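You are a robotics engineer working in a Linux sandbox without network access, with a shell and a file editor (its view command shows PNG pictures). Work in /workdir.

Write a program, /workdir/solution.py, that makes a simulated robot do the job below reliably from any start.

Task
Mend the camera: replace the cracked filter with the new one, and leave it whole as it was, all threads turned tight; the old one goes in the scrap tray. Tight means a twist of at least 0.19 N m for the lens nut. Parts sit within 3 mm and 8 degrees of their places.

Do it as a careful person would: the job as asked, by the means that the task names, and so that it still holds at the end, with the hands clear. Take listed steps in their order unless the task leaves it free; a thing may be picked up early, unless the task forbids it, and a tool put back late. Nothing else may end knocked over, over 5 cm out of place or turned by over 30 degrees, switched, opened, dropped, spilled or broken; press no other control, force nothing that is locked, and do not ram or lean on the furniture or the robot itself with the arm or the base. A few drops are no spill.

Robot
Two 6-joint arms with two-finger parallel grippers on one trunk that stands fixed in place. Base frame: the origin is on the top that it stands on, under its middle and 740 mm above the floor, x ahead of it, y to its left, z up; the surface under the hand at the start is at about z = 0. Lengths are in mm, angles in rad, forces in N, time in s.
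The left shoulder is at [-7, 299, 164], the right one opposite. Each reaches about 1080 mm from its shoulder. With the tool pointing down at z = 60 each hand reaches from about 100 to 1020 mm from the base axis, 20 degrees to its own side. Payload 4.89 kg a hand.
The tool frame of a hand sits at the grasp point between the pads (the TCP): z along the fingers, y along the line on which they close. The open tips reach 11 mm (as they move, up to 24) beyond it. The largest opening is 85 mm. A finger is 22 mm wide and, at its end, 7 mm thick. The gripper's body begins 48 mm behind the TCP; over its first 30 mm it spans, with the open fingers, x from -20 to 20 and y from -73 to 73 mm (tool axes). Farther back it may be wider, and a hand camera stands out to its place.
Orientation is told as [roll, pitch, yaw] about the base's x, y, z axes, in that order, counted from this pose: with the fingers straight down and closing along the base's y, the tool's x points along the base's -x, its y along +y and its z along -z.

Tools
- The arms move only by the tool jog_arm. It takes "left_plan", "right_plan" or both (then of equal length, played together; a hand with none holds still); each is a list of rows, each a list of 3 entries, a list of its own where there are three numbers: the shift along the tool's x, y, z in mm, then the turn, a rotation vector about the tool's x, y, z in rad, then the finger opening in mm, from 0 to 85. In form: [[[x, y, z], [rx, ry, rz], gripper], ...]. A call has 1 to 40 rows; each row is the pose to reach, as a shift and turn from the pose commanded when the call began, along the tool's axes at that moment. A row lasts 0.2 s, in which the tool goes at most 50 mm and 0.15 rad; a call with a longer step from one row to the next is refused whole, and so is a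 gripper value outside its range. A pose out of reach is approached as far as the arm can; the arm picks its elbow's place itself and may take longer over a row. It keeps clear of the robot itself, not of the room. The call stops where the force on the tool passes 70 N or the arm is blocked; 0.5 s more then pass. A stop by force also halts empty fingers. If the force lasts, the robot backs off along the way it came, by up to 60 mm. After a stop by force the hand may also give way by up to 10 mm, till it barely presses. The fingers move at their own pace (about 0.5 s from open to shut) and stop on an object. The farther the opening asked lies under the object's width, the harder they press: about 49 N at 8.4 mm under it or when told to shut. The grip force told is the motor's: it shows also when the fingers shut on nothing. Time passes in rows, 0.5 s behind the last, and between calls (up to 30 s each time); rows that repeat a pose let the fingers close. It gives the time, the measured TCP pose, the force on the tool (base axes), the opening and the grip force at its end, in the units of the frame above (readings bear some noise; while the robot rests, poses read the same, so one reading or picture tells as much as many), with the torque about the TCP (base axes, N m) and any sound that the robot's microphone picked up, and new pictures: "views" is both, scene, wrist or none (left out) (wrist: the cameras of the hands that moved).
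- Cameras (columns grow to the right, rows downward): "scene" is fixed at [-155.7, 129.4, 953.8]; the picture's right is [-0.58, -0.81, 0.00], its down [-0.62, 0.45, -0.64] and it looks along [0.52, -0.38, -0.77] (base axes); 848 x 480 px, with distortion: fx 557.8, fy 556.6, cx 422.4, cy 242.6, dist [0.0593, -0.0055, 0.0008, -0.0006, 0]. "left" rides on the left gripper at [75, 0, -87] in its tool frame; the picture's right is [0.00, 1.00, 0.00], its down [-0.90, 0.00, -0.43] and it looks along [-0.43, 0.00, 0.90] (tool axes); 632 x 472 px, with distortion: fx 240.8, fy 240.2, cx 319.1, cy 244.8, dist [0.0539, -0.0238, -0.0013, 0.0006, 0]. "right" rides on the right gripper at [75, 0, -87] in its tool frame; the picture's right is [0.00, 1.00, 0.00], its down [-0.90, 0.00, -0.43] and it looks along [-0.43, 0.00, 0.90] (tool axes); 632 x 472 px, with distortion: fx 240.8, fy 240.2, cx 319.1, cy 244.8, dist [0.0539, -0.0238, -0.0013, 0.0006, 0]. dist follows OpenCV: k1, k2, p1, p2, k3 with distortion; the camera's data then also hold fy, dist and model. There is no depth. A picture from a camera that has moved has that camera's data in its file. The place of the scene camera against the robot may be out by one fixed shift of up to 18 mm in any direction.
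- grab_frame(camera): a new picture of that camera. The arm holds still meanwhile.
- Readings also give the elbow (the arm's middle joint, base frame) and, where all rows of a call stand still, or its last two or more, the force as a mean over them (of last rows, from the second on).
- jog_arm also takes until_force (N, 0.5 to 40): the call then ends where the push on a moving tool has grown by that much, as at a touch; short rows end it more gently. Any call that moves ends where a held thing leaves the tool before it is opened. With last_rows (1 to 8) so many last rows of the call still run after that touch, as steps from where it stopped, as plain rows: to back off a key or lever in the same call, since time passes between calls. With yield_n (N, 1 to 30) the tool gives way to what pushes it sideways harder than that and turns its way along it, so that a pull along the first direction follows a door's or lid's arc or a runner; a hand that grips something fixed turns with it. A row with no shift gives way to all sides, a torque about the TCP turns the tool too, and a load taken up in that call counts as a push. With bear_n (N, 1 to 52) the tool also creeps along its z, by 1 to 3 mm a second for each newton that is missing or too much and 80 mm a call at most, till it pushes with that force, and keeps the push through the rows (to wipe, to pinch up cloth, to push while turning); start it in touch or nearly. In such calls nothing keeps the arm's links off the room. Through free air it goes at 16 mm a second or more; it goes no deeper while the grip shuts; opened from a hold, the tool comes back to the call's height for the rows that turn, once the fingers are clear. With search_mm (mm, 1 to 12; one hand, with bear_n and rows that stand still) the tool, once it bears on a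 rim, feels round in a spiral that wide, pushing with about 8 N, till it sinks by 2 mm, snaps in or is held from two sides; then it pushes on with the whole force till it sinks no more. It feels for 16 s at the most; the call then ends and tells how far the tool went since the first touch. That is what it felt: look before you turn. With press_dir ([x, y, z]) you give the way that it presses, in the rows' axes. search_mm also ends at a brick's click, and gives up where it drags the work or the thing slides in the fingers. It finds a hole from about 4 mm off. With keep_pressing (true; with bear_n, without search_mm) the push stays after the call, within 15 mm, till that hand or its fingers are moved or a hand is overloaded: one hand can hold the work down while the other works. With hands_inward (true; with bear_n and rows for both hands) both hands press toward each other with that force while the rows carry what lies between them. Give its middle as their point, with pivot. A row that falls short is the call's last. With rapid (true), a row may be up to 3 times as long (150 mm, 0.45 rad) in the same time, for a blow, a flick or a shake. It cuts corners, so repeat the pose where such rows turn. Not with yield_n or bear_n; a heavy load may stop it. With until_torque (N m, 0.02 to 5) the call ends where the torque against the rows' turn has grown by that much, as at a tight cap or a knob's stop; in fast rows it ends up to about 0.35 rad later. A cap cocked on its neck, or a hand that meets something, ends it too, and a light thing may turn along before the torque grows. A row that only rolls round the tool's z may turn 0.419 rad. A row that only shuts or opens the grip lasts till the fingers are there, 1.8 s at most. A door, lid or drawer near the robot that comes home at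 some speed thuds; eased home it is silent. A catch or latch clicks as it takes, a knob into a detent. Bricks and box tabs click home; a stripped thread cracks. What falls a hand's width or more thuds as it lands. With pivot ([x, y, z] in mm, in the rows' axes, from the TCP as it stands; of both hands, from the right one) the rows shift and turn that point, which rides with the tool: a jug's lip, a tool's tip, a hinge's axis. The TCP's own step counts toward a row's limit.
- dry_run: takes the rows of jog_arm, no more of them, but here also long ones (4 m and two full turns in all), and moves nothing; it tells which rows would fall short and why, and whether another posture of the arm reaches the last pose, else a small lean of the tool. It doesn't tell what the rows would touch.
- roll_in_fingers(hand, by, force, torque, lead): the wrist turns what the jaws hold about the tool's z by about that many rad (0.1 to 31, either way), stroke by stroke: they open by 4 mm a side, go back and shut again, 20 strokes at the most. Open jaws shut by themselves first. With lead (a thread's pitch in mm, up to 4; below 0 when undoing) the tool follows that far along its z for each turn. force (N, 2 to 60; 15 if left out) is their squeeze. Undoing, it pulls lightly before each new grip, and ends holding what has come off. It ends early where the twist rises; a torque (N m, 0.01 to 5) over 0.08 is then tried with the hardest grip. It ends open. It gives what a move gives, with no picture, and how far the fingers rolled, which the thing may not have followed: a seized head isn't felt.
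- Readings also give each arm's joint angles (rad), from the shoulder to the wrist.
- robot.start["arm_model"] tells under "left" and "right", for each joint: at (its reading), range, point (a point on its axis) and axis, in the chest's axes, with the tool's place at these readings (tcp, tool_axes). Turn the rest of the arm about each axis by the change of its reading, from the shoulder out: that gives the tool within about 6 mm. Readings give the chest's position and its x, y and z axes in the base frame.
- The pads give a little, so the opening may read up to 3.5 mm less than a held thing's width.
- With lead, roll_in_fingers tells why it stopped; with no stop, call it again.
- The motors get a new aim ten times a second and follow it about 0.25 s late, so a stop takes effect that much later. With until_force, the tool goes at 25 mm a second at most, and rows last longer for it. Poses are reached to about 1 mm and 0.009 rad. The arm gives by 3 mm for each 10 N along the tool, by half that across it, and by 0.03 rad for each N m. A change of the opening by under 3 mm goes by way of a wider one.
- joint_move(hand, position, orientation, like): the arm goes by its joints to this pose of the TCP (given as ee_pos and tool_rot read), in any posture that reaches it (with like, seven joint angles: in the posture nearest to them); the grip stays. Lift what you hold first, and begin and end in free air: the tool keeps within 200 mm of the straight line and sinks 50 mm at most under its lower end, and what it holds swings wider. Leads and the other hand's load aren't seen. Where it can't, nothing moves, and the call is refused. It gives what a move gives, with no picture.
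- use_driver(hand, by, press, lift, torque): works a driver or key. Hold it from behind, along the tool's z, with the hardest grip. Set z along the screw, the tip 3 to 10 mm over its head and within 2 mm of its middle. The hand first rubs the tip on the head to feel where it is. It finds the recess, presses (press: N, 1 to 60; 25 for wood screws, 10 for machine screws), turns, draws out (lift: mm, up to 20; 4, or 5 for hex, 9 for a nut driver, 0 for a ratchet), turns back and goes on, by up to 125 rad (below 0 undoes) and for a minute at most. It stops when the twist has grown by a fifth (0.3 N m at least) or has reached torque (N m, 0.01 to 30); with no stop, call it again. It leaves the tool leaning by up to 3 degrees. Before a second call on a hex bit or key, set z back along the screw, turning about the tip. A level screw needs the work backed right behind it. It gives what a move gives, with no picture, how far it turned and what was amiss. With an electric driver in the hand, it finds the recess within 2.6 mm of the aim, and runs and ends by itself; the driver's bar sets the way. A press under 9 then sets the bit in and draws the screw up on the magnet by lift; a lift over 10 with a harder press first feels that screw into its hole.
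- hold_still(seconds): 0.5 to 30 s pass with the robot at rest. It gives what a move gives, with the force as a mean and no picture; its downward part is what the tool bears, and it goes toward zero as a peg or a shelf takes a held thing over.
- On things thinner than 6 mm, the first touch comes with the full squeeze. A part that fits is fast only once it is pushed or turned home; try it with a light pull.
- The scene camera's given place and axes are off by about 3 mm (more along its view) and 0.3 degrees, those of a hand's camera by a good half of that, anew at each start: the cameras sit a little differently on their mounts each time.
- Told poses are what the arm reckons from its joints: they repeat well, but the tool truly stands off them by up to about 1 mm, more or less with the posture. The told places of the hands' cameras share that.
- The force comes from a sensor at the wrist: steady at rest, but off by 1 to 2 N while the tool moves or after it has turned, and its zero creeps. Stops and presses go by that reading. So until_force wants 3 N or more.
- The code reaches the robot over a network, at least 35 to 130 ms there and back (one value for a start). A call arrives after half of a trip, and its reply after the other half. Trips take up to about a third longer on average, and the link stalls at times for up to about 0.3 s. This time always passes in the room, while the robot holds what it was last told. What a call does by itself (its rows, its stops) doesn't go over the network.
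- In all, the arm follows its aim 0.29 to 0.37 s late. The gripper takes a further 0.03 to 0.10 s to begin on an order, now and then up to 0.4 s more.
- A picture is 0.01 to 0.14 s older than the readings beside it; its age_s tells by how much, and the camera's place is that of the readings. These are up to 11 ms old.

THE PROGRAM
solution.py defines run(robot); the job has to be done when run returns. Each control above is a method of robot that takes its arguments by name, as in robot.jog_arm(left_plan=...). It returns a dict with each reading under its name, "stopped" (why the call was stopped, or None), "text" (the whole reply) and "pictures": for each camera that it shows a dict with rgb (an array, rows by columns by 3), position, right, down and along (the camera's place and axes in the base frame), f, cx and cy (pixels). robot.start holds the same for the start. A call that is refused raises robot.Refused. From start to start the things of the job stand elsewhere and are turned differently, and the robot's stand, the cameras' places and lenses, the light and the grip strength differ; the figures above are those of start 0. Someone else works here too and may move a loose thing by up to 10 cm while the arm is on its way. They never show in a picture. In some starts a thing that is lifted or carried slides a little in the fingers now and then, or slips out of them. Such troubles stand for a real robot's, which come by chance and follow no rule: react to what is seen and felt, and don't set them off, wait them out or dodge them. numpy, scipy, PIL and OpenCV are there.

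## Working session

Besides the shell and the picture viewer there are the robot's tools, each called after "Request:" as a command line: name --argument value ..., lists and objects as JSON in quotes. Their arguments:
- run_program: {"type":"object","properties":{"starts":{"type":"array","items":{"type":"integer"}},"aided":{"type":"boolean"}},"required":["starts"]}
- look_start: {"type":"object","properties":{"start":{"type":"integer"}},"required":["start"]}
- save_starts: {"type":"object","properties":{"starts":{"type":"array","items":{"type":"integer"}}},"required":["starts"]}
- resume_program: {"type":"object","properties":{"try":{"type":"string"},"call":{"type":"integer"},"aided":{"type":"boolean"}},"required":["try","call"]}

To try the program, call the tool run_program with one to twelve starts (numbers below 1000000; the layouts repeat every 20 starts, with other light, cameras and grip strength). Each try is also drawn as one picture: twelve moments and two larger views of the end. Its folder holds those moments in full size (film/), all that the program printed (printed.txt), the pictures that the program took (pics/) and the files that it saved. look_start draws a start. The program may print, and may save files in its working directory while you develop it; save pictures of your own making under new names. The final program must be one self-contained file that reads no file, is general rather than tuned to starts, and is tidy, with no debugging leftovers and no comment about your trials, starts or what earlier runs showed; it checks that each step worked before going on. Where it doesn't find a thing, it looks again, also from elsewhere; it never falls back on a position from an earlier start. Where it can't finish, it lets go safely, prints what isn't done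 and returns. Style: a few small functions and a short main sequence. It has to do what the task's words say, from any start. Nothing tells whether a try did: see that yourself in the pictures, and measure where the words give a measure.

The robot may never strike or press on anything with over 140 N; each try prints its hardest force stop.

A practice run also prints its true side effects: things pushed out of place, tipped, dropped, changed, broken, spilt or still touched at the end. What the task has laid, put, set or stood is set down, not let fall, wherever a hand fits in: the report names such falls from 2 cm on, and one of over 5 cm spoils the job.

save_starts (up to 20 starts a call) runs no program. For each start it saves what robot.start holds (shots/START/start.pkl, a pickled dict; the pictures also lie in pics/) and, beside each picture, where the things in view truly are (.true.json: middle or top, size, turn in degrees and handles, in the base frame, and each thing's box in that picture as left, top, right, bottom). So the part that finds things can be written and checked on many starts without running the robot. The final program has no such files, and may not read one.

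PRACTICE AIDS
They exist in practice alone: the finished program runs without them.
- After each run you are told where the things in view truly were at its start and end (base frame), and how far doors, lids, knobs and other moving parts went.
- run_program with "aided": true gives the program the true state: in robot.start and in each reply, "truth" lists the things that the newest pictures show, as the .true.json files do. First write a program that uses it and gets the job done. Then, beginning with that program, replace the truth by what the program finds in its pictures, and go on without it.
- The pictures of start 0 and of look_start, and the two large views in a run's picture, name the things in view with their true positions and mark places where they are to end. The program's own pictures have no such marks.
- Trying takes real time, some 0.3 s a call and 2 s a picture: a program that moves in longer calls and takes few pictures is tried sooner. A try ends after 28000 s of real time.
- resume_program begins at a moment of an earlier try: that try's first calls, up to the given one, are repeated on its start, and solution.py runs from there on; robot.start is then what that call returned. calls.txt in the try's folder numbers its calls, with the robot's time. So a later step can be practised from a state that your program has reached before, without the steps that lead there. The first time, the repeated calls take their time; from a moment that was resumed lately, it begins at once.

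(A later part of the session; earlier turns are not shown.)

View /workdir/runs/040_start1018/film.png

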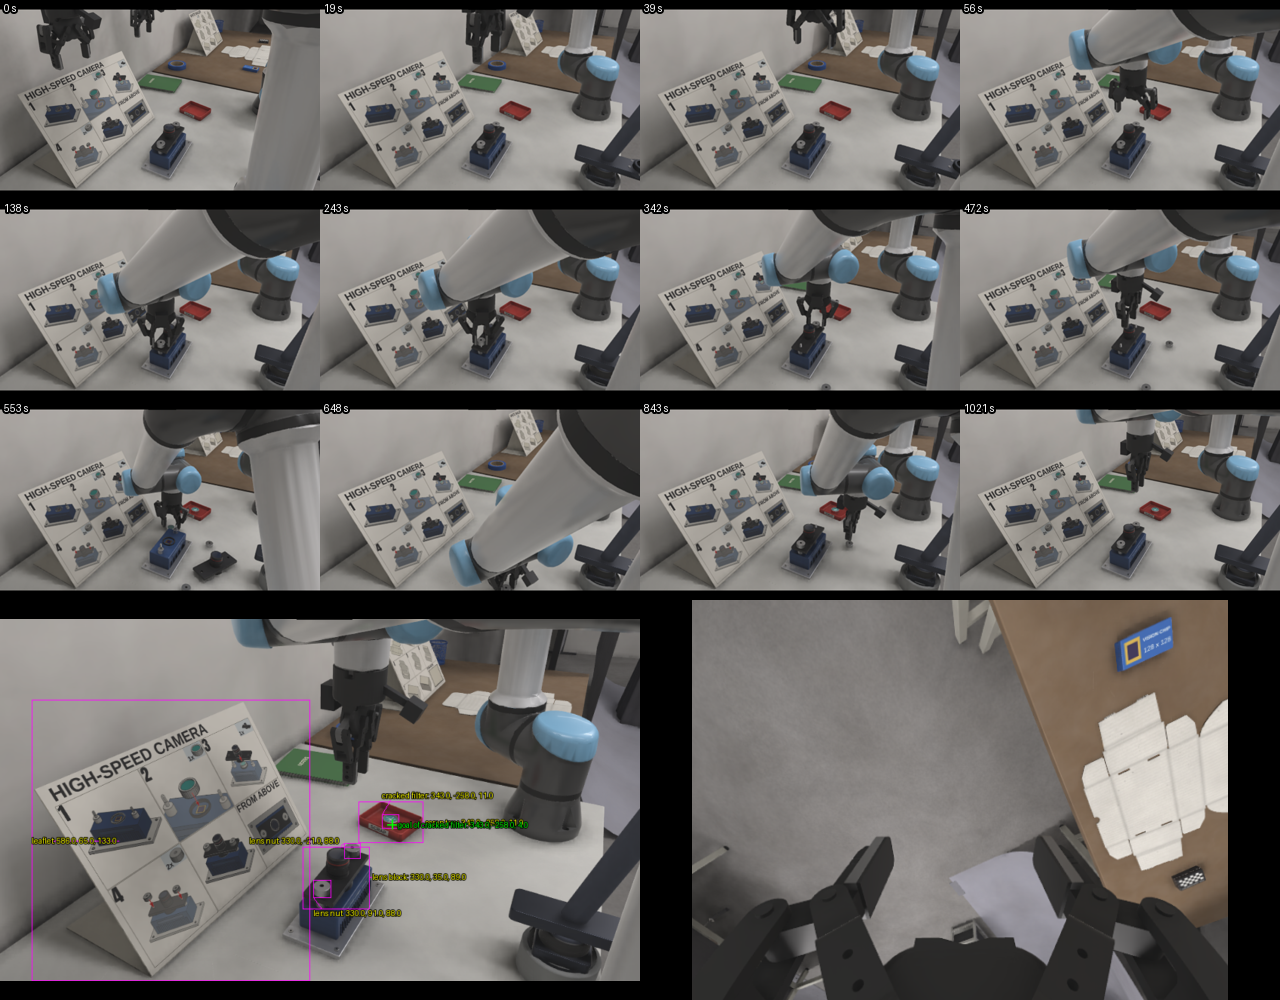

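View /workdir/runs/039_start1003/film.png

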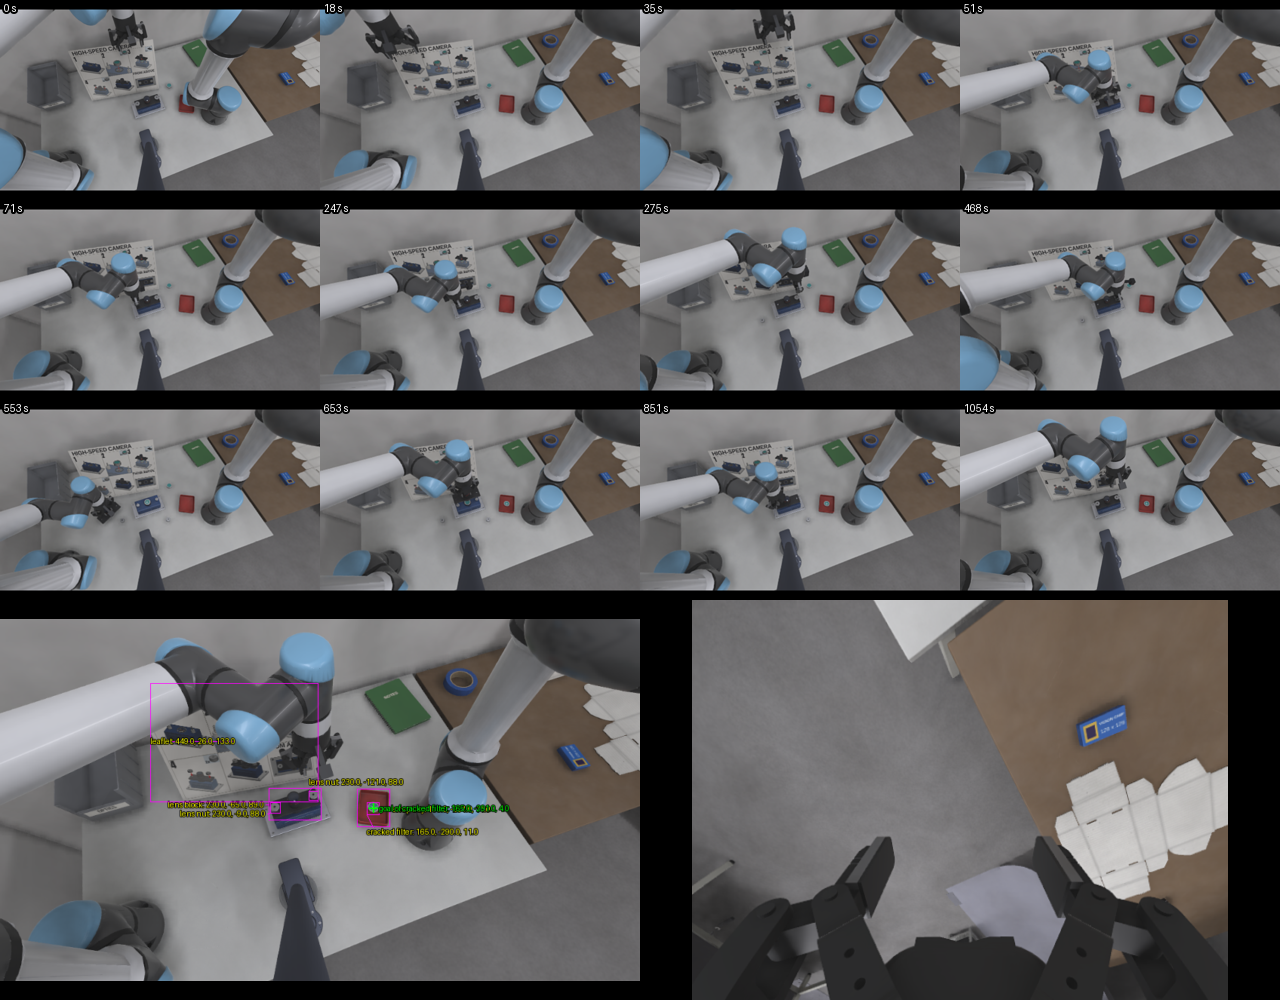

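```bash
cd /workdir; for d in runs/039_* runs/040_*; do echo "$d: $(tr '\n' ' ' < $d/printed.txt)"; done; md5sum runs/040_*/solution.py | cut -c1-32 | sort | uniq -c; cut -c1-220 runs/040_start1018/calls.txt | head -20
```

```text
runs/039_start1001: The camera is mended. 
runs/039_start1002: The camera is mended. 
runs/039_start1003: The lens block: it slipped out of the fingers. The camera is mended. 
runs/039_start1004: The camera is mended. 
runs/039_start1005: The camera is mended. 
runs/039_start1006: The camera is mended. 
runs/039_start1007: The camera is mended. 
runs/039_start1008: The camera is mended. 
runs/039_start1009: The camera is mended. 
runs/039_start1010: The camera is mended. 
runs/040_start1011: The camera is mended. 
runs/040_start1012: The camera is mended. 
runs/040_start1013: The camera is mended. 
runs/040_start1014: The camera is mended. 
runs/040_start1015: The camera is mended. 
runs/040_start1016: The camera is mended. 
runs/040_start1017: The camera is mended. 
runs/040_start1018: The left nut: it slipped out of the fingers. The camera is mended. 
runs/040_start1019: The camera is mended. 
runs/040_start1020: The camera is mended. 
     10 03f745e9e5d01341093c5092f13d45a6
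1 1.4 s jog_arm
2 2.5 s jog_arm
3 4.4 s jog_arm
4 6.5 s jog_arm
5 8.7 s jog_arm
6 10.8 s jog_arm
7 13.5 s jog_arm
8 15.5 s jog_arm
9 16.4 s jog_arm
10 17.8 s jog_arm
11 18.7 s jog_arm
12 20.1 s jog_arm
13 21.1 s jog_arm
14 22.4 s jog_arm
15 23.4 s jog_arm
16 25.4 s jog_arm
17 26.3 s jog_arm
18 27.7 s jog_arm
19 28.6 s jog_arm
20 30.0 s jog_arm
```

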